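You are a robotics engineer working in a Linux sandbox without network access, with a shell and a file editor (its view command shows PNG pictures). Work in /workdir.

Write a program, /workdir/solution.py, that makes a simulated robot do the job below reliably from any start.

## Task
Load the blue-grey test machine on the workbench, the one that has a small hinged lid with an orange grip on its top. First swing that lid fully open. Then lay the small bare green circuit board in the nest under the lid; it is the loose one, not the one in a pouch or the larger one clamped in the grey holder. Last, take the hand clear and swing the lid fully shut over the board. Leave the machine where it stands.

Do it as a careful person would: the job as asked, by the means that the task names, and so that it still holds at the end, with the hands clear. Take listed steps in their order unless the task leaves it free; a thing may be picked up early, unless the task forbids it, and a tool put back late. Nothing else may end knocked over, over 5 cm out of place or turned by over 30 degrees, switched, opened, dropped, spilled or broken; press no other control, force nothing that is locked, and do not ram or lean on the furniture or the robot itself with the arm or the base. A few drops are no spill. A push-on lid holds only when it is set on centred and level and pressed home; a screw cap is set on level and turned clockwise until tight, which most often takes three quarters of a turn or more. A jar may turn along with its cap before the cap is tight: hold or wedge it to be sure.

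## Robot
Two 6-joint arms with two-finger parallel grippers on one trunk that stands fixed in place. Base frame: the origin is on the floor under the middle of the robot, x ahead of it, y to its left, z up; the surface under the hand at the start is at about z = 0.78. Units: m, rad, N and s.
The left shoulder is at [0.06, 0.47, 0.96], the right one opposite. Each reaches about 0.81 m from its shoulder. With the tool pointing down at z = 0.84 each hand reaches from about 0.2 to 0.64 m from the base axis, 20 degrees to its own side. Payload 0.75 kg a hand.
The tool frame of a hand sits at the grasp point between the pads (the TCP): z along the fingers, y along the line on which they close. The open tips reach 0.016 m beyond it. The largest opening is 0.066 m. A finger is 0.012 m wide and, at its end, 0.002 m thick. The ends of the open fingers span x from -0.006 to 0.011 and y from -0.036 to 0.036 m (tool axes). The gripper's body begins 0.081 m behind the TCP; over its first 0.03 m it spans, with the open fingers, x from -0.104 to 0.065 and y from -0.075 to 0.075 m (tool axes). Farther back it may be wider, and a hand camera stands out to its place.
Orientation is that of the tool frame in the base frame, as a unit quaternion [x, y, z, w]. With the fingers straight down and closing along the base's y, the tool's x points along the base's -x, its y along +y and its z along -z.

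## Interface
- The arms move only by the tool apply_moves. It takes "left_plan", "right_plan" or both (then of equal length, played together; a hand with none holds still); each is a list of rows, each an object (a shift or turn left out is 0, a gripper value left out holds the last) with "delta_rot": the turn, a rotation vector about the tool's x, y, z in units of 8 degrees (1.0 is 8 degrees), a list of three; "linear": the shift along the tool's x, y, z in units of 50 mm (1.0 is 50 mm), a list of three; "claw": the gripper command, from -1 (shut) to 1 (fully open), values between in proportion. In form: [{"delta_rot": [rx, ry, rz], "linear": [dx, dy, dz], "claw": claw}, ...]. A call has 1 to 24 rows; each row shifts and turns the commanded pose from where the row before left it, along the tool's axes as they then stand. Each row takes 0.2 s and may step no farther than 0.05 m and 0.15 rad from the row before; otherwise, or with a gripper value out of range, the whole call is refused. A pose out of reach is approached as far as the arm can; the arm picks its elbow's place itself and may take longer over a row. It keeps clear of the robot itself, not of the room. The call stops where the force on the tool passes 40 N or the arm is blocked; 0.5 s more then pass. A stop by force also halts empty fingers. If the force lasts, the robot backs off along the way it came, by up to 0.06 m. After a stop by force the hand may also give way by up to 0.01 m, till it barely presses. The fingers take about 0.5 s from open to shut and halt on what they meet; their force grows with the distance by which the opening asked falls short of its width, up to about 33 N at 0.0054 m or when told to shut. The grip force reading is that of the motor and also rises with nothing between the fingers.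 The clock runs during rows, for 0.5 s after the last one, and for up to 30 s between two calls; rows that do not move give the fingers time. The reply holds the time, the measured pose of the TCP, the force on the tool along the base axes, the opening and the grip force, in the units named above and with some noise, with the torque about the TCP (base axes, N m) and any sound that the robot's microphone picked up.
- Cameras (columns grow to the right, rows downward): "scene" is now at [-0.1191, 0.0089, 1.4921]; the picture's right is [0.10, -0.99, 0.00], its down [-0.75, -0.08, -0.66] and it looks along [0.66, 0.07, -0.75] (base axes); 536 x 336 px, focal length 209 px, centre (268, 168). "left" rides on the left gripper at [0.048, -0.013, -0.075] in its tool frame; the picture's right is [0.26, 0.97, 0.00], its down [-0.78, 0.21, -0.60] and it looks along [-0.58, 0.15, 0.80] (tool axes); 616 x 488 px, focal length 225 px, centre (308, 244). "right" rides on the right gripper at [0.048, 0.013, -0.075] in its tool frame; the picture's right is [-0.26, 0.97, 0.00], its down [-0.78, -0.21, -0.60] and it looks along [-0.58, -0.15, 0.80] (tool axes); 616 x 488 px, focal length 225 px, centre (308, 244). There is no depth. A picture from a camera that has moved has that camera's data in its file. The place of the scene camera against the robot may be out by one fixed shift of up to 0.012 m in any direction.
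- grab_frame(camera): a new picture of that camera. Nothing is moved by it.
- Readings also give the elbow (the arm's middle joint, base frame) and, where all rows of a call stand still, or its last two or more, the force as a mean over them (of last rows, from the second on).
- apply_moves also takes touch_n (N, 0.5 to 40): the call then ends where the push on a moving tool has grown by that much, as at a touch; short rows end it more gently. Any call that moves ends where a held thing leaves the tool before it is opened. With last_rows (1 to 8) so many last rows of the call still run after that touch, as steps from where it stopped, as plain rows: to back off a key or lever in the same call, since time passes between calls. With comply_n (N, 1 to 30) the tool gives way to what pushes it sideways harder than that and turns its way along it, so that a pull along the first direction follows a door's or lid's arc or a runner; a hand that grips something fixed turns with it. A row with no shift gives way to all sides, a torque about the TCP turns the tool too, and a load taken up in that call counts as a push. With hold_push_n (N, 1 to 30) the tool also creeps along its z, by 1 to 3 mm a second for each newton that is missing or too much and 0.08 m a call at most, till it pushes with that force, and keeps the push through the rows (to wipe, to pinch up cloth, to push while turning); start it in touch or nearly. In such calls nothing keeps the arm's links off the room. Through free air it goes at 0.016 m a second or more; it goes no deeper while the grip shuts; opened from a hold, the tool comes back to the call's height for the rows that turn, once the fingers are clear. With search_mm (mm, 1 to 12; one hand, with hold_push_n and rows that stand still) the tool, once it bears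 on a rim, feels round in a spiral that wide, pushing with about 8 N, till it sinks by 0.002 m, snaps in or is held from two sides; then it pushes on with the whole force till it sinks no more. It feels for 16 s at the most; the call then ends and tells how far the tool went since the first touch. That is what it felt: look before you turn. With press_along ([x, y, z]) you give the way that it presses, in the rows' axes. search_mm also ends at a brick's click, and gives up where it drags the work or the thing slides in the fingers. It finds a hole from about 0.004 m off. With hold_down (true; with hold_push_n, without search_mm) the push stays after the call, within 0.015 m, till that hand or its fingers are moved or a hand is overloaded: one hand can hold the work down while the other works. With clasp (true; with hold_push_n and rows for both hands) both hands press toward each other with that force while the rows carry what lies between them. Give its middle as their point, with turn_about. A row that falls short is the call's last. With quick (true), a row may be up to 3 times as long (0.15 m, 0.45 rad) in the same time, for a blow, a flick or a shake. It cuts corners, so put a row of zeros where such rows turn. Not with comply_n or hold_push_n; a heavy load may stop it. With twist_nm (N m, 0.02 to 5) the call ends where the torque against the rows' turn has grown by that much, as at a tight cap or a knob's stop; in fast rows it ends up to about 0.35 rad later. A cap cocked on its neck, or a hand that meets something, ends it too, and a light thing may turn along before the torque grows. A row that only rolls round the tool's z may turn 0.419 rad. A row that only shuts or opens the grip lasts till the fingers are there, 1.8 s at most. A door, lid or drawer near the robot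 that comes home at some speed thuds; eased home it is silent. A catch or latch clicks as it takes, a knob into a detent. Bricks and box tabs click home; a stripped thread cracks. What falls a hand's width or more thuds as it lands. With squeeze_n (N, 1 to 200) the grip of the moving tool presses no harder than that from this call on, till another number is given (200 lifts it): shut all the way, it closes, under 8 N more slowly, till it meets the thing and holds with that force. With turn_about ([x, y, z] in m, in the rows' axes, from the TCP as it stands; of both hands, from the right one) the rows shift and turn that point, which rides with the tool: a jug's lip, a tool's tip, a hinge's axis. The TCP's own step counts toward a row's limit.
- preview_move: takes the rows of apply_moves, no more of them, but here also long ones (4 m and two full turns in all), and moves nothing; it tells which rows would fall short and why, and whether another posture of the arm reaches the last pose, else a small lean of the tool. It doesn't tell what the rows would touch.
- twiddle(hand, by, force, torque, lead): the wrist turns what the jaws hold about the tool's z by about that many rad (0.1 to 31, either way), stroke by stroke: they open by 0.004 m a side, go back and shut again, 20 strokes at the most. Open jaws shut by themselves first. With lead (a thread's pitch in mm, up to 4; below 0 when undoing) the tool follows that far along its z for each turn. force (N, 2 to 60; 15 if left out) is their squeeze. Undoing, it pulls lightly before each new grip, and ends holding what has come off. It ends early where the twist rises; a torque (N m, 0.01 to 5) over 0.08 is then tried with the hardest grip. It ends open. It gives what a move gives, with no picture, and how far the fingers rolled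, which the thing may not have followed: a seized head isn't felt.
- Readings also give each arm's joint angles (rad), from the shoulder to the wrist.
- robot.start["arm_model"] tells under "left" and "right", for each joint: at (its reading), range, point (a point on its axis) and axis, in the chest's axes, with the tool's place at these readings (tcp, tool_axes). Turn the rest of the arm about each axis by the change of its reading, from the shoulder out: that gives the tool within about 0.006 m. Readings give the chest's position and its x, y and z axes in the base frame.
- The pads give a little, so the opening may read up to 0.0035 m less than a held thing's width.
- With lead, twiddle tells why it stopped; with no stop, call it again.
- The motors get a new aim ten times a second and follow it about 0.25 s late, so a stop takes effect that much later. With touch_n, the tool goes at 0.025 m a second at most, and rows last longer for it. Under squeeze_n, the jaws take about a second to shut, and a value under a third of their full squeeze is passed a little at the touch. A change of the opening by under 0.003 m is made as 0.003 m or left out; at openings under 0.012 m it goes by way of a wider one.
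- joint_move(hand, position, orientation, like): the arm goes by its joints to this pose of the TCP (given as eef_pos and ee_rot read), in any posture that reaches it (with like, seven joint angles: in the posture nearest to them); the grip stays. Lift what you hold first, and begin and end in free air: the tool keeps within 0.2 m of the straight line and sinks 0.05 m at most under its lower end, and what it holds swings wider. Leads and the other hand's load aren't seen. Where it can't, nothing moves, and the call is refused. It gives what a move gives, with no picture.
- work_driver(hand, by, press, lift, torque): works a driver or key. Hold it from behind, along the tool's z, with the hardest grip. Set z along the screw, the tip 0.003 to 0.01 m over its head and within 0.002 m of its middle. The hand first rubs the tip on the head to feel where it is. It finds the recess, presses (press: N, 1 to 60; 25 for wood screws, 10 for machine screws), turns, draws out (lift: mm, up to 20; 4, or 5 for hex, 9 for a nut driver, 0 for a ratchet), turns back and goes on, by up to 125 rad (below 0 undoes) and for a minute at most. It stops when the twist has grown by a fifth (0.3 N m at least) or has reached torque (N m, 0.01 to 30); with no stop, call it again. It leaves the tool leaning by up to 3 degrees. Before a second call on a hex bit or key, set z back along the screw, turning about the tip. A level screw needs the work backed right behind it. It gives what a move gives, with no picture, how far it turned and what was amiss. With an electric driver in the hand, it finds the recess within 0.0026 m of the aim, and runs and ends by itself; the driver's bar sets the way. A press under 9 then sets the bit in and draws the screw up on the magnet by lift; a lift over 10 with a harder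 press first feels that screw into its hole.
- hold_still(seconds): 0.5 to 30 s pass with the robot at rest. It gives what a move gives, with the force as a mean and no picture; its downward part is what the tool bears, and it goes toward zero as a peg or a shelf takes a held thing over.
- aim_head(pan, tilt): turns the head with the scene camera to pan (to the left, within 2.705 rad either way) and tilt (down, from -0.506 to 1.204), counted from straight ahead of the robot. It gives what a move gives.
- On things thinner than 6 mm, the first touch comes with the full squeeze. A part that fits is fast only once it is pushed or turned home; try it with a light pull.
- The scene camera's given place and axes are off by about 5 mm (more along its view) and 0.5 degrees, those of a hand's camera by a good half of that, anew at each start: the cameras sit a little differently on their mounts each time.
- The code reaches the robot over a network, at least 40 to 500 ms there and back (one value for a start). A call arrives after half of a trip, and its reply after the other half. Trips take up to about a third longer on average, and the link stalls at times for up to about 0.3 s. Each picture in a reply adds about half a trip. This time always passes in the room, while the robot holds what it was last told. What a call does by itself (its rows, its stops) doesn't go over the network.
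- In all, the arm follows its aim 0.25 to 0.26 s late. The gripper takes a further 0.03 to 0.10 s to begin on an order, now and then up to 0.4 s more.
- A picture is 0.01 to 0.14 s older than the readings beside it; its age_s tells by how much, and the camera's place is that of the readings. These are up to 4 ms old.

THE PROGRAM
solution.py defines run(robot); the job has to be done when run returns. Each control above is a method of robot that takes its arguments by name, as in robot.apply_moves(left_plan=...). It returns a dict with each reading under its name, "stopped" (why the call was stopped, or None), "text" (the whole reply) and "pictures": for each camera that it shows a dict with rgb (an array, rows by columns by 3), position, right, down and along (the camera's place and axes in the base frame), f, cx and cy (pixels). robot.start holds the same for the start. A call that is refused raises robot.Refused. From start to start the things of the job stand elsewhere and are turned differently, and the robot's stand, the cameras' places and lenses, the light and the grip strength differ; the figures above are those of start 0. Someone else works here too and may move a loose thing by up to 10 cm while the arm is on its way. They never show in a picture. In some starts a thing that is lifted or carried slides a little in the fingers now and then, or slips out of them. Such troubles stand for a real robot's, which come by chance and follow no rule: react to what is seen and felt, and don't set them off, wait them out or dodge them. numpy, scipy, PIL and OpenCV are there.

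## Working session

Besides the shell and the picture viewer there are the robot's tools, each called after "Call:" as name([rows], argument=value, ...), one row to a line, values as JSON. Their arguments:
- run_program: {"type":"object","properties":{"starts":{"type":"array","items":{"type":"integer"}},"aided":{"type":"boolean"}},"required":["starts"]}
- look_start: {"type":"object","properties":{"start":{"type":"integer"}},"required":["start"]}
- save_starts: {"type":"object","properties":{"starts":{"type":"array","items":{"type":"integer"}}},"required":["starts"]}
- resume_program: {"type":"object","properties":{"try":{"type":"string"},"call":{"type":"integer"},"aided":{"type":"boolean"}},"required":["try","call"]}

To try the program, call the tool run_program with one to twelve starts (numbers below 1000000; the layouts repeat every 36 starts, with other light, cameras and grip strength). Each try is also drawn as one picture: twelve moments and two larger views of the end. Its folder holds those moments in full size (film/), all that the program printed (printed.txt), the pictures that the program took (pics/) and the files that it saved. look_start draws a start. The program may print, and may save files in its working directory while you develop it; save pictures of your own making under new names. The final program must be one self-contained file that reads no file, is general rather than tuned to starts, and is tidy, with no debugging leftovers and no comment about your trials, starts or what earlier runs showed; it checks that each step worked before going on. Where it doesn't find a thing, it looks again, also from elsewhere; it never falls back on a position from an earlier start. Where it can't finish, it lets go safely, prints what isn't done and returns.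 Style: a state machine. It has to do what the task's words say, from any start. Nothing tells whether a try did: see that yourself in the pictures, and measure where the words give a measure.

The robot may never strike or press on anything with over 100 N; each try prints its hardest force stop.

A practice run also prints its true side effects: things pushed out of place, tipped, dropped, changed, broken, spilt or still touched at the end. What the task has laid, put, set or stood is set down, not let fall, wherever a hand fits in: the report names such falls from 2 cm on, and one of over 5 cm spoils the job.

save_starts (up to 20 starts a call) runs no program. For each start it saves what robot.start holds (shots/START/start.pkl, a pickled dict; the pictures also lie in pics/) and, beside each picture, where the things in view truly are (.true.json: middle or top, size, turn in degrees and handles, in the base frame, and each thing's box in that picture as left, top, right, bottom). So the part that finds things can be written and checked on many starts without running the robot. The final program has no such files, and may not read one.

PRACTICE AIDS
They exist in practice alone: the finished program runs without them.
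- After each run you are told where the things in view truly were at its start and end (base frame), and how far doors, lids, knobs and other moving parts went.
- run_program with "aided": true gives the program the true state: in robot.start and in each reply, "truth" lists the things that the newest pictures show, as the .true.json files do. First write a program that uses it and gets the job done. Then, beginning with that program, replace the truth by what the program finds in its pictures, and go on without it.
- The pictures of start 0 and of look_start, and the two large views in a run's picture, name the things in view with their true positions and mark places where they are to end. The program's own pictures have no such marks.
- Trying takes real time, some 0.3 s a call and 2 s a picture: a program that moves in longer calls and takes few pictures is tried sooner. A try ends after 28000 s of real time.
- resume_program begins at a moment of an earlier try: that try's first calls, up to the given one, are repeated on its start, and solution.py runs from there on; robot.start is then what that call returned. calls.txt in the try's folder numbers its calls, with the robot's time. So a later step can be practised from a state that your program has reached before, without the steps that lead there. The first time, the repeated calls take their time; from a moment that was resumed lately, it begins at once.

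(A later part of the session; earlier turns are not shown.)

```bash
cd /workdir; wc dev/core.py; sed -n 1,420p dev/core.py
```

```text
 1081  5808 49779 dev/core.py
"""Load the test machine: open its lid, lay the loose green board in the nest, shut the lid.

The arms' readings are off by millimetres and degrees, so every close step is steered by sight:
the outlines of the machine, the board and the fingers are fitted to the hand cameras' pictures,
and each fit corrects that arm's idea of where its fingertips truly are.
"""
import itertools
from collections import Counter
from contextlib import suppress
from enum import Enum, auto

import cv2
import numpy as np
from numpy.linalg import inv, norm
from scipy.spatial import ConvexHull
from scipy.spatial.transform import Rotation

MM = 1e-3
DEG = np.pi / 180
BENCH_Z = 0.78


# ---------------------------------------------------------------------------- rigid motions

def pose(position=(0, 0, 0), rotation=np.eye(3)):
    matrix = np.eye(4)
    matrix[:3, :3], matrix[:3, 3] = rotation, position
    return matrix


def twist(six):
    """The pose made of a shift and a rotation vector."""
    return pose(six[:3], Rotation.from_rotvec(six[3:6]).as_matrix())


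def untwist(matrix):
    return np.r_[matrix[:3, 3], Rotation.from_matrix(matrix[:3, :3]).as_rotvec()]


def flat(x, y, z, yaw=0.0):
    return twist([x, y, z, 0, 0, yaw])


def raised(matrix, height):
    return pose((0, 0, height)) @ matrix


def apply(matrix, points):
    return np.asarray(points) @ matrix[:3, :3].T + matrix[:3, 3]


def yaw_of(matrix):
    return np.arctan2(matrix[1, 0], matrix[0, 0])


def tilt_of(matrix):
    return np.arccos(np.clip(matrix[2, 2], -1, 1))


def half_turn(angle):
    """The angle brought within a quarter turn of zero by half turns."""
    return (angle + np.pi / 2) % np.pi - np.pi / 2


def gap(goal, now):
    """Shift and rotation vector from one pose to another, in the outer frame's axes."""
    turn = Rotation.from_matrix(goal[:3, :3] @ now[:3, :3].T).as_rotvec()
    return np.r_[goal[:3, 3] - now[:3, 3], turn]


def nudged(matrix, six):
    return pose(matrix[:3, 3] + six[:3], Rotation.from_rotvec(six[3:]).as_matrix() @ matrix[:3, :3])


def hand_pose(point, heading, pitch):
    """Fingertips at a point, closing level, leaning from straight down toward a heading."""
    return pose(point, Rotation.from_euler("ZY", [heading, np.pi - pitch]).as_matrix())


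def backed(hand, distance):
    return hand @ pose((0, 0, -distance))


def slopes(function, count):
    """Value and numerical derivative of a function at zero."""
    value = function(np.zeros(count))
    return value, np.column_stack([(function(1e-5 * e) - value) / 1e-5 for e in np.eye(count)])


# ---------------------------------------------------------------------------- shapes

class Solid:
    """A convex part with a shade, given by its corners in millimetres."""

    def __init__(self, shade, corners):
        self.shade = shade
        self.corners = np.array(corners, float) * MM
        hull = ConvexHull(self.corners)
        self.faces = hull.equations
        self.planes = np.unique(hull.equations.round(7), axis=0)
        self.edges = np.array([(i, j, *np.delete(hull.simplices[i], k))
                               for i, row in enumerate(hull.neighbors)
                               for k, j in enumerate(row) if i < j])

    def outline(self, eye, spacing):
        """Points on the silhouette seen from the eye, and its direction at each."""
        facing = self.faces[:, :3] @ eye + self.faces[:, 3] > 0
        rim = self.edges[facing[self.edges[:, 0]] != facing[self.edges[:, 1]]]
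        rows = [np.zeros((0, 6))]
        for a, b in zip(self.corners[rim[:, 2]], self.corners[rim[:, 3]]):
            count = int(norm(b - a) / spacing + 0.7)
            rows += [np.r_[a + (b - a) * (i + 0.5) / count, b - a] for i in range(count)]
        return np.hsplit(np.vstack(rows), 2)

    def depths(self, place, rays):
        """How far along each camera ray the part, at this place in the camera's frame, is hit."""
        rise = rays @ place[:3, :3] @ self.planes[:, :3].T
        height = self.planes[:, :3] @ inv(place)[:3, 3] + self.planes[:, 3]
        reach = -height / np.where(np.abs(rise) < 1e-12, 1e-12, rise)
        enter = np.where(rise < 0, reach, 0).max(1)
        leave = np.where(rise >= 0, reach, np.inf).min(1)
        return np.where(enter < leave, enter, np.inf)

    def frame(self):
        """Points along the part's edges."""
        a, b = self.corners[self.edges[:, 2]], self.corners[self.edges[:, 3]]
        return np.vstack([a + (b - a) * t for t in np.linspace(0, 1, 12)])

    def distance(self, points):
        """About how far outside the part the nearest of the points lies."""
        return (points @ self.planes[:, :3].T + self.planes[:, 3]).max(1).min()


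def box(shade, xs, ys, zs, radius=0.0):
    low, high = np.array([xs, ys, zs], float).T
    signs = np.array(list(itertools.product((0, 1), repeat=3)))
    round_off = signs[1:] / norm(signs[1:], axis=1)[:, None] * radius
    corners = [np.where(s, high - radius, low + radius) + round_off * (2 * s - 1) for s in signs]
    return Solid(shade, np.unique(np.vstack(corners), axis=0))


def cylinder(shade, x, y, radius, zs):
    return Solid(shade, [(x + radius * np.cos(a), y + radius * np.sin(a), z)
                         for z in zs for a in np.arange(20) * np.pi / 10])


# The machine's frame: on the bench under its middle, x toward its display, y toward its nest.
MACHINE = [
    box("blue", (-75, 75), (-95, 95), (0.5, 34), 3.5),
    box("light", (41, 75), (-95, 95), (25, 76), 4),
    box("black", (40.6, 42), (-82, 1), (43.2, 66.4)),
    box("dark", (-57, 13), (27.5, 76.5), (30, 41), 1.5),
    box("dark", (14.5, 22.5), (23.4, 28.5), (33, 63.6)),
    box("dark", (14.5, 22.5), (75.5, 80.6), (33, 63.6)),
    cylinder("dark", 0, -22, 11.3, (33, 49.5)),
    cylinder("other", 0, -72, 7, (33, 58)),
    *[cylinder("ring", -52, y, 8.7, (33, 37.8)) for y in (-18, -58)],
    *[cylinder("black", -52, y, 6.5, (37, 38)) for y in (-18, -58)],
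]
DECK_Z = 34 * MM
DECK_HALF = np.array([75, 95]) * MM
NEST = pose(np.array([-22, 52, 37]) * MM)
NEST_HALF = np.array([32, 22]) * MM
HINGE = np.array([19, 52, 60]) * MM

# The lid's frame: on the hinge, with the machine's axes while the lid is shut.
LID = [
    box("orange", (-81, -73.2), (-15, 15), (2.5, 16.4), 1.5),
    box("clear", (-80, 0), (-22, 22), (-1.5, 1.5)),
    box("dark", (-79.7, -76.5), (-19.6, 19.6), (-17, -1.5)),
    box("white", (-64.5, -18), (-16, 16), (-17.4, -12), 1),
]
LID_OPEN = 95 * DEG
GRIP_POINT = np.array([-79.5, 0, 12.5]) * MM

# The board's frame: under its middle, x along its length.
BOARD = [box("green", (-21, 21), (-11, 11), (1.2, 1.6))]
BOARD_SIZE = np.array([42, 22]) * MM

# The hand's frame: between the ends of the fingers, with the tool's axes.
TIP = pose(np.array([3.6, 0, 16.9]) * MM)
TIP_HALF_WIDTH = 5.2 * MM
FINGER_EDGES = np.array([[(-5.2, 0.2, 0), (-24.8, 5.4, -56.9)],
                         [(-5.2, 0.2, 0), (5.2, 0.2, 0)],
                         [(5.2, 0.2, 0), (10.9, 15.2, -30.9)]]) * MM
FINGER_BULK = np.array([(-7, -2, 2), (7, -2, 2), (-7, 3, 2), (7, 3, 2), (13, 17, -31), (13, 0, -31),
                        (24, 38, -52), (24, 1, -52), (-28, 3, -57), (-28, 38, -57),
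                        (-34, 3, -82), (-34, 42, -82), (24, 42, -82), (24, 3, -82)])
FINGERS = {side: Solid("finger", FINGER_BULK * (1, side, 1)) for side in (1, -1)}
GRIPPER_BODY = box("finger", (-108, 62), (-75, 75), (-130, -98))
FULL_OPENING = 0.066

# How the tones (brightness, blue against red, green) fall from a shade to the one behind it.
CONTRAST = {
    ("blue", "bench"): (0, 1, 0), ("light", "bench"): (0, 1.3, 0),
    ("black", "light"): (-0.5, 0, 0), ("black", "ring"): (-0.5, 0, 0),
    ("dark", "blue"): (-0.6, -0.8, 0), ("dark", "light"): (-0.7, 0, 0),
    ("dark", "bench"): (-0.5, 0.5, 0), ("dark", "clear"): (-0.5, 0, 0),
    ("white", "dark"): (0.5, 0, 0),
    **{("orange", behind): (0, -0.6, 0)
       for behind in ("blue", "bench", "clear", "light", "dark", "white")},
    ("green", "bench"): (0, 0, 2),
}


def lid_pose(angle):
    return twist([*HINGE, 0, angle, 0])


def clearance(hand, opening, lid_angle):
    """The room between the machine and a hand in its frame, the very fingertips left out."""
    points = np.vstack([solid.frame() + (0, side * opening / 2, 0) for side, solid in FINGERS.items()]
                       + [GRIPPER_BODY.frame()])
    points = apply(hand, points[points[:, 2] < -10 * MM])
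    on_lid = apply(inv(lid_pose(lid_angle)), points)
    return min([solid.distance(points) for solid in MACHINE] + [solid.distance(on_lid) for solid in LID])


# ---------------------------------------------------------------------------- pictures

def tones(rgb):
    red, green, blue = np.moveaxis(rgb, -1, 0) + 12
    return np.stack([np.log((red + green + blue) / 3), np.log(blue / red),
                     np.log(green * green / (red * blue)) / 2], -1)


def sample(image, pixels):
    pixels = pixels.astype(np.float32)
    return cv2.remap(image, pixels[..., 0], pixels[..., 1], cv2.INTER_LINEAR,
                     borderMode=cv2.BORDER_REPLICATE)


class Picture:
    """A camera's picture, with the camera's pose and the fingers that stand in its view."""

    def __init__(self, data):
        self.rgb = cv2.GaussianBlur(data["rgb"].astype(np.float32), (0, 0), 0.7)
        self.focal = data["f"]
        self.centre = np.array([data["cx"], data["cy"]]) - 0.5
        self.size = np.array(self.rgb.shape[1::-1])
        axes = np.column_stack([data["right"], data["down"], data["along"]])
        self.camera = pose(data["position"], Rotation.from_matrix(axes).as_matrix())
        self.fingers = []

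    def project(self, points):
        return self.centre + self.focal * points[..., :2] / np.maximum(points[..., 2:], 1e-3)

    def rays(self, pixels):
        return np.column_stack([(pixels - self.centre) / self.focal, np.ones(len(pixels))])

    def contains(self, pixels):
        return ((pixels > 4) & (pixels < self.size - 5)).all(-1)

    def find_edges(self, pixels, normals, contrast, reach):
        """Where along each normal the expected step in tone lies, and how strong it is."""
        steps = np.arange(-reach - 2.5, reach + 2.51, 0.5)
        line = pixels[:, None] + steps[:, None] * normals[:, None]
        across = (normals[:, ::-1] * (1, -1))[:, None]
        profile = sum(sample(self.rgb, line + k * across) for k in (-1, 0, 1)) / 3
        level = (tones(profile) * contrast[:, None]).sum(-1)
        fall, offsets = (level[:, :-6] - level[:, 6:])[:, 2:-2], steps[5:-5]
        best = (fall * np.exp(-0.5 * (offsets / (1.2 * reach)) ** 2)).argmax(1)
        rows = np.arange(len(best))
        window = profile[rows[:, None], best[:, None] + np.arange(11)]
        change = window[:, :2].mean(1) - window[:, -2:].mean(1)
        slope = np.maximum((-np.diff(window, axis=1) * change[:, None]).sum(-1), 0) ** 2 + 1e-9
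        offset = offsets[best] + slope @ (np.arange(10) / 2 - 2.25) / slope.sum(1)
        peaked = (best > 0) & (best < len(offsets) - 1)
        return pixels + offset[:, None] * normals, fall[rows, best] * peaked

    def plan_view(self, xs, ys, height):
        """Tones over a level grid, and where on it the picture shows more than the fingers."""
        grid = np.stack([*np.meshgrid(xs, ys), np.full((len(ys), len(xs)), height)], -1)
        points = apply(inv(self.camera), grid)
        pixels = self.project(points)
        free = np.ones(self.rgb.shape[:2], np.float32)
        for solid, place in self.fingers:
            corners = self.project(apply(place, solid.corners)).clip(-5000, 5000)
            cv2.fillConvexPoly(free, cv2.convexHull(corners.astype(np.int32)), 0)
        shown = (points[..., 2] > 0.02) & self.contains(pixels) & (sample(free, pixels) > 0.5)
        return tones(sample(self.rgb, pixels)), shown


class Outline:
    """The points of a thing's outline that a picture should show."""

    def __init__(self, picture, fixed, hinged, place, angle, spacing):
        parts = [(s, place) for s in fixed] + [(s, place @ lid_pose(angle)) for s in hinged]
        rows = []
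        for index, (solid, where) in enumerate(parts):
            points, directions = solid.outline(inv(where)[:3, 3], spacing)
            seen = apply(where, points)
            normals = np.cross(seen, directions @ where[:3, :3].T)
            normals *= -np.sign(normals @ apply(where, solid.corners.mean(0)))[:, None]
            normals = normals[:, :2] / (norm(normals[:, :2], axis=1)[:, None] + 1e-15)
            keep = (seen[:, 2] > 0.02) & picture.contains(picture.project(seen))
            rows.append(np.column_stack([np.full(len(points), index), points, seen, normals])[keep])
        owner, points, seen, normals = np.hsplit(np.vstack(rows), (1, 4, 7))
        owner, pixels = owner[:, 0].astype(int), picture.project(seen)
        parts += picture.fingers

        def depths(offset):
            rays = picture.rays(pixels + offset * normals)
            return np.array([solid.depths(where, rays) for solid, where in parts]
                            + [np.full(len(rays), 99.0)])

        shades = [solid.shade for solid, _ in parts] + ["bench"]
        beside, behind = depths(0.3), depths(2.0).argmin(0)
        contrast = np.array([CONTRAST.get((shades[a], shades[b]), (0, 0, 0))
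                             for a, b in zip(owner, behind)], float).reshape(-1, 3)
        keep = (contrast.any(1) & (depths(-0.5).argmin(0) == owner)
                & (beside.argmin(0) == behind) & (beside.min(0) > 0.99 * seen[:, 2]))
        self.points, self.pixels, self.normals = points[keep], pixels[keep], normals[keep]
        self.contrast, self.owner = contrast[keep], owner[keep]
        self.hinged = self.owner >= len(fixed)

    def placed(self, angle):
        return np.where(self.hinged[:, None], apply(lid_pose(angle), self.points), self.points)

    def match(self, image, pixels, width):
        """How well each point, put at these pixels, lies on a step of the right kind."""
        step = width * self.normals
        fall = sample(image, pixels - step) - sample(image, pixels + step)
        return (fall * self.contrast).sum(-1).clip(-0.2, 0.5)


class Fit:
    """A thing's pose in a camera's frame, from a guess with a covariance in the thing's frame."""

    def __init__(self, picture, fixed, guess, doubt, hinged=(), angle=0.0, angle_doubt=1e-3):
        self.picture, self.fixed, self.hinged = picture, fixed, hinged
        self.guess, self.place, self.angle = guess, guess, angle
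        self.doubt = self.left_doubt = doubt
        self.spacing = 3 * MM if hinged else 1.2 * MM
        self.share, self.count = 0.0, 0
        self.search()
        self.refine(angle, angle_doubt)

    def outline(self, spacing):
        return Outline(self.picture, self.fixed, self.hinged, self.place, self.angle, spacing)

    def search(self):
        """Try random poses, ever closer round the best so far."""
        random = np.random.default_rng(0)
        for width, scale in ((5, 1.2), (3, 0.45), (2, 0.15)):
            outline = self.outline(1.7 * self.spacing)
            if len(outline.points) < 10:
                return
            points = outline.placed(self.angle)
            width = min(width, self.picture.focal * 40 * MM / norm(self.place[:3, 3]) / 6 + 0.5)
            moves = random.normal(size=(2500, 6)) @ np.linalg.cholesky(self.doubt).T * scale
            moves[0] = 0
            moved = points @ Rotation.from_rotvec(moves[:, 3:]).as_matrix().transpose(0, 2, 1)
            pixels = self.picture.project(apply(self.place, moved + moves[:, None, :3]))
            image = tones(cv2.GaussianBlur(self.picture.rgb, (0, 0), 0.5 * width))
            score = (outline.match(image, pixels, width) * self.picture.contains(pixels)).mean(1)
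            self.place = self.place @ twist(moves[score.argmax()])

    def refine(self, angle, angle_doubt):
        """Pull the outline onto the nearest edges by robust least squares."""
        prior = np.diag([0.0] * 6 + [angle_doubt ** -2])
        prior[:6, :6] = inv(self.doubt)
        for reach in (7, 4.5, 3, 2.5):
            outline = self.outline(self.spacing)
            self.count = len(outline.points)
            if self.count < 10:
                self.share = 0.0
                return
            edges, strength = self.picture.find_edges(outline.pixels, outline.normals,
                                                      outline.contrast, reach)

            def misses(x):
                points = apply(self.place @ twist(x), outline.placed(self.angle + x[6]))
                return ((self.picture.project(points) - edges) * outline.normals).sum(1)

            for _ in range(4):
                miss, jacobian = slopes(misses, 7)
                weight = (strength > 0.12) * np.minimum(strength / 0.4, 1)
                weight /= (1 + (miss / max(0.6, reach / 4)) ** 2) ** 1.5
                strayed = np.r_[untwist(inv(self.guess) @ self.place), self.angle - angle]
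                information = jacobian.T @ (weight[:, None] * jacobian) + prior
                step = -np.linalg.solve(information, jacobian.T @ (weight * miss) + prior @ strayed)
                self.place, self.angle = self.place @ twist(step), self.angle + step[6]
            self.left_doubt = inv(information)[:6, :6]
            self.share = np.mean((strength > 0.12) & (np.abs(miss) < 1.2))


def likeliest_lid_angle(picture, place):
    """The angle at which the lid's outline best matches the picture."""
    image = tones(picture.rgb)
    angles = np.linspace(0, LID_OPEN, 39)
    scores = []
    for angle in angles:
        outline = Outline(picture, MACHINE, LID, place, angle, 3 * MM)
        lid = outline.hinged
        scores.append(outline.match(image, outline.pixels[None], 2.0)[0, lid].sum() / (lid.sum() + 10)
                      if lid.any() else 0.0)
    return angles[np.argmax(scores)]


def fit_mount(views, mount):
    """The camera's true pose in the hand's frame, from the edges of the open fingers."""
    doubt = np.array([2, 2, 3, 3, 3, 3]) * MM
    along = [np.linspace(*span) for span in ((0.04, 0.9, 16), (0.2, 0.8, 5), (0.08, 0.9, 14))]
    finger = np.vstack([np.hstack([a + (b - a) * t[:, None], np.tile(b - a, (len(t), 1))])
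                        for (a, b), t in zip(FINGER_EDGES, along)])
    shift = np.zeros(6)
    for reach in (22, 16, 10, 6, 4, 3):
        found = []
        for (picture, opening), side in itertools.product(views, (1, -1)):
            points = (finger[:, :3] + (0, opening / 2, 0)) * (1, side, 1)
            middle = np.array([0, side * (opening / 2 + 2 * MM), -14 * MM])
            to_camera = inv(mount @ twist(shift))
            pixels = picture.project(apply(to_camera, points))
            ahead = picture.project(apply(to_camera, points + 0.01 * finger[:, 3:] * (1, side, 1)))
            normals = (ahead - pixels)[:, ::-1] * (1, -1) / norm(ahead - pixels, axis=1)[:, None]
            outward = pixels - picture.project(apply(to_camera, middle))
            normals *= np.sign((outward * normals).sum(1))[:, None]
            edges, strength = picture.find_edges(pixels, normals,
                                                 np.tile((-1, 0, 0), (len(pixels), 1)), reach)
```

```bash
cd /workdir; sed -n 420,860p dev/core.py
```

```text
                                                 np.tile((-1, 0, 0), (len(pixels), 1)), reach)
            good = (strength > 0.25) & picture.contains(pixels)
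            found.append((picture, points[good], edges[good], normals[good]))

        def misses(x):
            to_camera = inv(mount @ twist(shift + x))
            return np.concatenate([((picture.project(apply(to_camera, p)) - e) * n).sum(1)
                                   for picture, p, e, n in found])

        scale = max(0.4, reach / 5)
        for _ in range(4):
            miss, jacobian = slopes(misses, 6)
            weight = 1 / (scale ** 2 + miss ** 2) / len(views)
            shift -= np.linalg.solve(jacobian.T @ (weight[:, None] * jacobian) + np.diag(doubt ** -2),
                                     jacobian.T @ (weight * miss) + shift / doubt ** 2)
    return mount @ twist(shift), np.sum(np.abs(miss) < 0.7) / (2 * len(finger) * len(views))


# ---------------------------------------------------------------------------- searching

def rectangles(field, shown, xs, ys, size, band, yaws, count):
    """Places (score, x, y, yaw) where a rectangle stands out from its surround on all sides."""
    cell = xs[1] - xs[0]
    half = int((np.hypot(*size) / 2 + band) / cell) + 1
    x, y = np.meshgrid(*[np.arange(-half, half + 1) * cell] * 2)
    weights = shown.astype(np.float32)

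    def mean_over(patch):
        kernel = patch.astype(np.float32) / patch.sum()
        seen = cv2.filter2D(weights, -1, kernel, borderType=cv2.BORDER_CONSTANT)
        total = cv2.filter2D(field * weights, -1, kernel, borderType=cv2.BORDER_CONSTANT)
        return np.where(seen > 0.3, total / np.maximum(seen, 0.3), np.nan)

    scores = []
    for yaw in yaws:
        u, v = x * np.cos(yaw) + y * np.sin(yaw), y * np.cos(yaw) - x * np.sin(yaw)
        inside = (np.abs(u) < size[0] / 2) & (np.abs(v) < size[1] / 2)
        sides = []
        for out, across, length, width in ((u, v, *size), (-u, v, *size),
                                           (v, u, *size[::-1]), (-v, u, *size[::-1])):
            beyond = out - length / 2
            outer = (beyond > 0) & (beyond < band) & (np.abs(across) < width / 2)
            sides.append(mean_over(inside & (beyond > -band)) - mean_over(outer))
        sides = np.nan_to_num(sides)
        scores.append((sides.min(0) + sides.mean(0)) / 2)
    best, turn = np.max(scores, 0), np.argmax(scores, 0)
    found = []
    for _ in range(count):
        row, column = np.unravel_index(best.argmax(), best.shape)
        found.append((best[row, column], xs[column], ys[row], yaws[turn[row, column]]))
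        best[np.hypot(xs - xs[column], (ys - ys[row])[:, None]) < 0.8 * max(size)] = -np.inf
    return found


def find_machine(picture):
    """The machine's pose from one whole picture, or None."""
    xs, ys = np.arange(0.1, 0.9, 0.005), np.arange(-0.7, 0.7, 0.005)
    plan, shown = picture.plan_view(xs, ys, BENCH_Z + DECK_Z / 2)
    doubt = np.diag(np.array([12 * MM, 8 * MM, 3 * MM, 0.4 * DEG, 0.4 * DEG, 4 * DEG]) ** 2)
    fits = []
    for _, x, y, yaw in rectangles(plan[..., 1], shown, xs, ys, (0.15, 0.2), 0.03,
                                   np.arange(-60, 61, 10) * DEG, 3):
        fit = Fit(picture, MACHINE, inv(picture.camera) @ flat(x, y, BENCH_Z, yaw), doubt, LID)
        if fit.count > 100 and fit.share > 0.5:
            fits.append(fit)
    if not fits:
        return None
    place = picture.camera @ max(fits, key=lambda fit: fit.share).place
    return flat(*place[:2, 3], BENCH_Z, yaw_of(place))


def in_pouch(picture, board):
    """Whether a pouch's yellow label lies just beyond an end of this board."""
    steps = np.arange(-0.06, 0.06, 0.002)
    plan, shown = picture.plan_view(board[0, 3] + steps, board[1, 3] + steps, board[2, 3])
    yellow = plan[..., 2] - plan[..., 1] / 2
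    yellow[plan[..., 2] + plan[..., 1] / 2 > 0.15] = 0
    x, y = np.meshgrid(steps, steps)
    u, v = x * board[0, 0] + y * board[1, 0], x * board[0, 1] + y * board[1, 1]
    labels = [shown & (np.abs(u - at * MM) < 5 * MM) & (np.abs(v) < 14 * MM)
              for at in (-37, -34, -31, -28, 28, 31, 34, 37)]
    levels = [np.median(yellow[label]) for label in labels if label.sum() > 20]
    return bool(levels) and max(levels) - np.median(yellow[shown]) > 0.2


def find_boards(picture, xs, ys, height):
    """Bare green boards of the right size lying at this height: (score, pose), best first."""
    plan, shown = picture.plan_view(xs, ys, height)
    green = plan[..., 2] - np.maximum(-0.8 - plan[..., 1], 0) - np.maximum(plan[..., 1] - 0.3, 0)
    found = [(score, flat(x, y, height, yaw)) for score, x, y, yaw in
             rectangles(green.clip(-0.2, 0.35), shown, xs, ys, BOARD_SIZE, 0.007,
                        np.arange(-90, 90, 12) * DEG, 6)]
    return [(score, board) for score, board in found if score > 0.025 and not in_pouch(picture, board)]


# ---------------------------------------------------------------------------- arms

REACH = 0.587
HAND_LENGTH = 0.216
TRAVEL_Z = BENCH_Z + 0.17

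# How far an aim must lie ahead of a joint for it to move down or up against friction and weight.
LEADS = np.array([(-3, -24, -6, 0, -6, -5), (2.5, 13, 4, 7, 4, 2)]) * 1e-3

# A reading's error is made of offsets at the joints, in the base's axes and in the hand's axes.
ERROR_DOUBT = np.r_[np.array([8, 10, 10, 20, 20, 20]) * 1e-3,
                    [10 * MM] * 2, 4 * MM, [0.5 * DEG] * 2, 1.2 * DEG, [2 * MM] * 3, [1.2 * DEG] * 3]
ERROR_DRIFT = np.r_[np.array([3, 3, 3, 8, 8, 8]) * 1e-3,
                    [1.5 * MM] * 3, [0.3 * DEG] * 3, [0.5 * MM] * 3, [0.2 * DEG] * 3]


class Trouble(Exception):
    """A step that did not go as planned."""


class Arm:
    """An arm with its hand camera. Poses are those of the fingertips, as they are thought to be."""

    def __init__(self, robot, side):
        self.robot, self.side = robot, side
        start = robot.start
        model = start["arm_model"][side]
        chest = pose(start["chest position"], np.transpose(start["chest axes"]))
        real = norm(model["axis"], axis=1) > 0.5
        self.axes = np.array(model["axis"])[real] @ chest[:3, :3].T
        self.axes /= norm(self.axes, axis=1)[:, None]
        self.points = apply(chest, np.array(model["point"])[real])
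        self.shoulder = self.points[1]
        self.inward = -np.sign(self.shoulder[1])
        self.joints = self.first_joints = np.array(model["at"])[real]
        turn = Rotation.from_matrix(np.transpose(model["tool_axes"])).as_matrix()
        self.first_hand = chest @ pose(model["tcp"], turn) @ TIP
        self.error, self.doubt = np.zeros(18), np.diag(ERROR_DOUBT ** 2)
        self.leads, self.rising = LEADS.copy(), np.zeros(6, int)
        self.note(start)
        self.command = self.read
        self.given_mount = inv(self.read) @ Picture(start["pictures"][side]).camera
        self.mount, self.mount_share = self.given_mount, 0.0

    def note(self, reply):
        turn = Rotation.from_quat(reply[f"{self.side}_ee_rot"]).as_matrix()
        self.read = pose(reply[f"{self.side}_eef_pos"], turn) @ TIP
        self.opening = reply[f"{self.side}_grip_width"]
        self.joints = self.solve(self.read, self.joints, np.zeros(18))

    def forward(self, joints, error):
        """The hand's pose, and how it changes with the joints and the other parts of the error."""
        moved, lines = np.eye(4), []
        turns = Rotation.from_rotvec(self.axes * (joints - self.first_joints)[:, None]).as_matrix()
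        for axis, point, turn in zip(self.axes, self.points, turns):
            lines.append((moved[:3, :3] @ axis, apply(moved, point)))
            moved = moved @ pose(point - turn @ point, turn)
        hand = moved @ self.first_hand
        axes, points = np.swapaxes(lines, 0, 1)
        jacobian = np.hstack([np.vstack([np.cross(axes, hand[:3, 3] - points).T, axes.T]),
                              np.eye(6), np.kron(np.eye(2), hand[:3, :3])])
        return nudged(hand, jacobian @ error), jacobian

    def solve(self, goal, joints, error):
        for _ in range(40):
            hand, jacobian = self.forward(joints, error)
            miss, jacobian = gap(goal, hand), jacobian[:, :6]
            if np.abs(miss).max() < 2e-5:
                return joints
            step = np.linalg.solve(jacobian.T @ jacobian + 1e-6 * np.eye(6), jacobian.T @ miss)
            joints = joints + step * min(1, 0.2 / np.abs(step).max())
        raise Trouble(f"the {self.side} arm can't reach the pose")

    @property
    def hand(self):
        return self.forward(self.joints, self.error)[0]

    def reaches(self, hand, spare=0.0):
        wrist = backed(hand, HAND_LENGTH)[:3, 3] - (self.hand - self.read)[:3, 3]
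        return 0.22 < norm(wrist - self.shoulder) < REACH - spare

    def drawn_in(self, hand):
        """The pose, shifted level toward the shoulder as far as needed to reach it."""
        inward = (self.shoulder - backed(hand, HAND_LENGTH)[:3, 3]) * (1, 1, 0)
        for share in np.arange(0, 0.6, 0.01):
            if self.reaches(pose(share * inward) @ hand):
                return pose(share * inward) @ hand
        raise Trouble(f"the place is out of the {self.side} arm's reach")

    def handy(self, heading):
        """Of a heading and its opposite, the one that suits the wrist."""
        return self.inward * 30 * DEG + half_turn(heading - self.inward * 30 * DEG)

    def rows_to(self, hand):
        rows = []
        while True:
            way = untwist(TIP @ inv(self.command) @ hand @ inv(TIP))
            share = 1 / max(1, norm(way[:3]) / 0.048, norm(way[3:]) / 0.145)
            rows.append({"linear": list(way[:3] * share / 0.05),
                         "delta_rot": list(way[3:] * share / (8 * DEG))})
            self.command = self.command @ inv(TIP) @ twist(way * share) @ TIP
            if share == 1:
                return rows

    def send(self, rows, **options):
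        for first in range(0, len(rows), 24):
            reply = self.robot.apply_moves(**{f"{self.side}_plan": rows[first:first + 24]}, **options)
            self.note(reply)
            if reply["stopped"]:
                self.command = self.read
                raise Trouble(f"the {self.side} arm was stopped: {reply['stopped']}")

    def push(self, *goals, step=0.01):
        """Aim along straight lines through the goals; gives the joints' lag at the end."""
        hand, joints, path = self.hand, self.joints, []
        for goal in goals:
            way = gap(goal, hand)
            count = int(max(norm(way[:3]), norm(way[3:]) / 5) / step) + 1
            for index in range(1, count + 1):
                joints = self.solve(nudged(hand, way * index / count), joints, self.error)
                path.append(joints)
            hand = goal
        rows, last = [], self.joints
        for joints in path:
            moving = np.abs(joints - last) > 0.7e-3
            self.rising = np.where(moving, joints > last, self.rising)
            last = np.where(moving, joints, last)
            rows += self.rows_to(self.forward(joints + self.leads[self.rising, range(6)], np.zeros(18))[0])
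        self.doubt += np.diag(ERROR_DRIFT ** 2) * (0.05 + norm(joints - self.joints))
        self.send(rows)
        return joints - self.joints

    def move(self, *goals, step=0.025, within=None):
        """Move through free air, learning the joints' friction, and settle on the last goal."""
        for _ in range(3):
            lag = self.push(*goals, step=step)
            self.leads[self.rising, range(6)] += 0.6 * lag.clip(-0.008, 0.008)
            goals = goals[-1:]
            if within is None or norm(gap(goals[0], self.hand)[:3]) < within:
                return

    def travel(self, goal, within=None):
        """Move to a goal, above everything on the bench unless it is close by."""
        if norm(gap(goal, self.hand)[:2]) > 0.06:
            self.move(*[self.drawn_in(raised(hand, max(TRAVEL_Z - hand[2, 3], 0)))
                        for hand in (self.hand, goal)], goal, step=0.035, within=within)
        else:
            self.move(goal, within=within)

    def set_down(self, goal, beyond=12 * MM):
        """Lower the hand to a pose and on, till a surface stops it; gives the height left."""
        self.push(raised(goal, -1.5 * MM), step=0.006)
        for depth in np.arange(4.5 * MM, beyond + 3 * MM, 3 * MM):
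            before = self.hand[2, 3]
            self.push(raised(goal, -depth))
            if before - self.hand[2, 3] < 1 * MM and self.hand[2, 3] > goal[2, 3] - depth + 2 * MM:
                return self.hand[2, 3] - goal[2, 3]
        raise Trouble("no surface was felt")

    def open(self, opening):
        if abs(opening - self.opening) > 2 * MM:
            self.send([{"claw": min(2 * opening / FULL_OPENING - 1, 1)}] * 2, squeeze_n=200)

    def shut(self, squeeze):
        self.send([{"claw": -1}] * 3, squeeze_n=squeeze)

    def park(self):
        rest = hand_pose((self.shoulder[0] + 0.21, 0.7 * self.shoulder[1], TRAVEL_Z + 0.05), 0, 0)
        if norm(gap(rest, self.hand)[:3]) > 0.03:
            self.travel(rest)
        self.open(FULL_OPENING)

    def look(self):
        picture = Picture(self.robot.grab_frame(camera=self.side)["pictures"][self.side])
        self.read = picture.camera @ inv(self.given_mount)
        self.joints = self.solve(self.read, self.joints, np.zeros(18))
        if self.mount_share < 0.85 and self.opening > FULL_OPENING - MM:
            mount, share = fit_mount([(picture, self.opening)], self.given_mount)
            if share > max(self.mount_share, 0.5):
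                self.mount, self.mount_share = mount, share
        picture.camera = self.hand @ self.mount
        picture.fingers = [(solid, inv(self.mount) @ pose((0, side * self.opening / 2, 0)))
                           for side, solid in FINGERS.items()]
        return picture

    def sight(self, picture, place, doubt, parts, least_share=0.55, **lid):
        """Fit a thing near its supposed place. A good fit corrects the arm and gives the place."""
        hand, jacobian = self.forward(self.joints, self.error)
        _, effect = slopes(lambda x: untwist(inv(place) @ hand @ inv(nudged(hand, x)) @ place), 6)
        effect = effect @ jacobian
        doubt = effect @ self.doubt @ effect.T + np.diag(np.square(doubt))
        fit = Fit(picture, parts, inv(picture.camera) @ place, doubt, **lid)
        if fit.count < (80 if lid else 35) or fit.share < least_share:
            return None, fit
        gain = self.doubt @ effect.T @ inv(doubt)
        self.error = self.error + gain @ untwist(inv(fit.guess) @ fit.place)
        self.doubt = self.doubt - gain @ (doubt - fit.left_doubt) @ gain.T
        picture.camera = self.hand @ self.mount
        return picture.camera @ fit.place, fit


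# ---------------------------------------------------------------------------- the job

MACHINE_DOUBT = [0.5 * MM] * 3 + [0.2 * DEG] * 3
ON_BENCH_DOUBT = [5 * MM] * 2 + [0.3 * MM] + [0.2 * DEG] * 2 + [8 * DEG]
ON_MACHINE_DOUBT = [5 * MM] * 2 + [3 * MM] + [5 * DEG] * 2 + [8 * DEG]
IN_HAND_DOUBT = [5 * MM, 1 * MM, 1.5 * MM, 2 * DEG, 6 * DEG, 2 * DEG]

LID_PITCH = 25 * DEG
NEST_PITCH = 22 * DEG
CARRY_HEIGHT = 25 * MM
HANDOVER_X = -0.125
MOST_VISITS = 10


class State(Enum):
    FIND_MACHINE = auto()
    OPEN_LID = auto()
    FIND_BOARD = auto()
    PICK_BOARD = auto()
    PASS_BOARD = auto()
    LAY_BOARD = auto()
    CHECK_NEST = auto()
    SHUT_LID = auto()
    DONE = auto()
    GIVE_UP = auto()


class MachineLost(Trouble):
    """The machine is not seen where it was."""


class Job:
    """The state machine. Each state's method does one step, checks it and gives the next state."""

    def __init__(self, robot):
        self.robot = robot
        self.arms = [Arm(robot, side) for side in ("left", "right")]
        self.arm = None
        self.loader = None
        self.machine = None
        self.lid_angle = 0.0
        self.board = None
        self.held = None
        self.held_width = 0.0
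        self.pouches = []
        self.oriented = set()
        self.visits = Counter()
        self.undone = ["open the lid", "lay the board in the nest", "shut the lid"]

    def run(self):
        state = State.FIND_MACHINE
        while state not in (State.DONE, State.GIVE_UP):
            self.visits[state] += 1
            if self.visits[state] > MOST_VISITS:
                break
            try:
                state = getattr(self, state.name.lower())()
            except (Trouble, self.robot.Refused) as trouble:
                print(f"{state.name}: {trouble}")
                state = self.recover(state, trouble)
        self.let_go()
        for arm in self.arms:
            with suppress(Trouble, self.robot.Refused):
                arm.park()
        print("Done." if state is State.DONE else "Not done: " + "; ".join(self.undone) + ".")

    def recover(self, state, trouble):
        self.let_go()
        if isinstance(trouble, MachineLost):
            return State.FIND_MACHINE
        if state in (State.FIND_MACHINE, State.OPEN_LID, State.SHUT_LID):
            return state
        return State.FIND_BOARD

    def let_go(self):
        """Set down what the working hand holds, and draw the hand back."""
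        arm = self.arm
        if arm is None:
            return
        with suppress(Trouble, self.robot.Refused):
            if self.holds_board():
                arm.set_down(arm.hand, beyond=0.08)
        self.held = None
        with suppress(Trouble, self.robot.Refused):
            arm.open(min(max(arm.opening + 10 * MM, 30 * MM), FULL_OPENING))
            if arm.hand[2, 3] < TRAVEL_Z:
                arm.move(arm.drawn_in(backed(arm.hand, 0.04)))

    # ------------------------------------------------------------------------ helpers

    def use(self, arm):
        """Work with this arm from now on, the other one out of the way."""
        if self.arm not in (None, arm):
            self.arm.park()
        self.arm = arm
        if arm not in self.oriented:
            self.watch_machine()
        return arm

    def watch_machine(self):
        """Look at the whole machine from above, and measure the lid's angle."""
        arm = self.arm
        point = apply(self.machine, (-0.055, -arm.inward * NEST[1, 3], 0.145))
        arm.travel(arm.drawn_in(hand_pose(point, yaw_of(self.machine), 15 * DEG)))
        arm.open(FULL_OPENING)
        picture = arm.look()
        if self.sight_machine(picture) is None:
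            raise MachineLost("the machine is not where it was")
        self.oriented.add(arm)
        if arm is self.loader:
            place = inv(picture.camera) @ self.machine
            fit = Fit(picture, MACHINE, place, np.diag(np.square(MACHINE_DOUBT)), LID,
                      likeliest_lid_angle(picture, place), 3 * DEG)
            self.lid_angle = fit.angle

    def sight_machine(self, picture):
        return self.arm.sight(picture, self.machine, MACHINE_DOUBT, MACHINE,
                              hinged=LID, angle=self.lid_angle, angle_doubt=2 * DEG)[0]

    def over_machine(self, place):
        return (np.abs(apply(inv(self.machine), place[:3, 3])[:2]) < DECK_HALF).all()

    def sight_board(self, picture, near, radius):
        """The loose board's pose, if the picture shows it within a radius of a point."""
        steps = np.arange(-radius - 0.03, radius + 0.03, max(1.5 * MM, radius / 100))
        found = [(score, place) for height in (0, NEST[2, 3])
                 for score, place in find_boards(picture, near[0] + steps, near[1] + steps, BENCH_Z + height)
                 if self.over_machine(place) == (height > 0)]
        for _, place in sorted(found, key=lambda item: -item[0])[:5]:
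            if any(norm(place[:2, 3] - pouch) < 0.025 for pouch in self.pouches):
                continue
            doubt = ON_MACHINE_DOUBT if self.over_machine(place) else ON_BENCH_DOUBT
            board, _ = self.arm.sight(picture, place, doubt, BOARD, least_share=0.65)
            if board is not None:
                return board
        return None

    def lid_hold(self, angle):
        """The hand's pose on the lid's grip, leaning as little as the arm's reach allows."""
        point = apply(self.machine @ lid_pose(angle), GRIP_POINT)
        for pitch in LID_PITCH + np.arange(0, 30, 0.5) * DEG:
            hand = backed(hand_pose(point, yaw_of(self.machine), pitch), -3 * MM)
            if self.loader.reaches(hand):
                return hand
        raise Trouble("the lid is out of reach")
```

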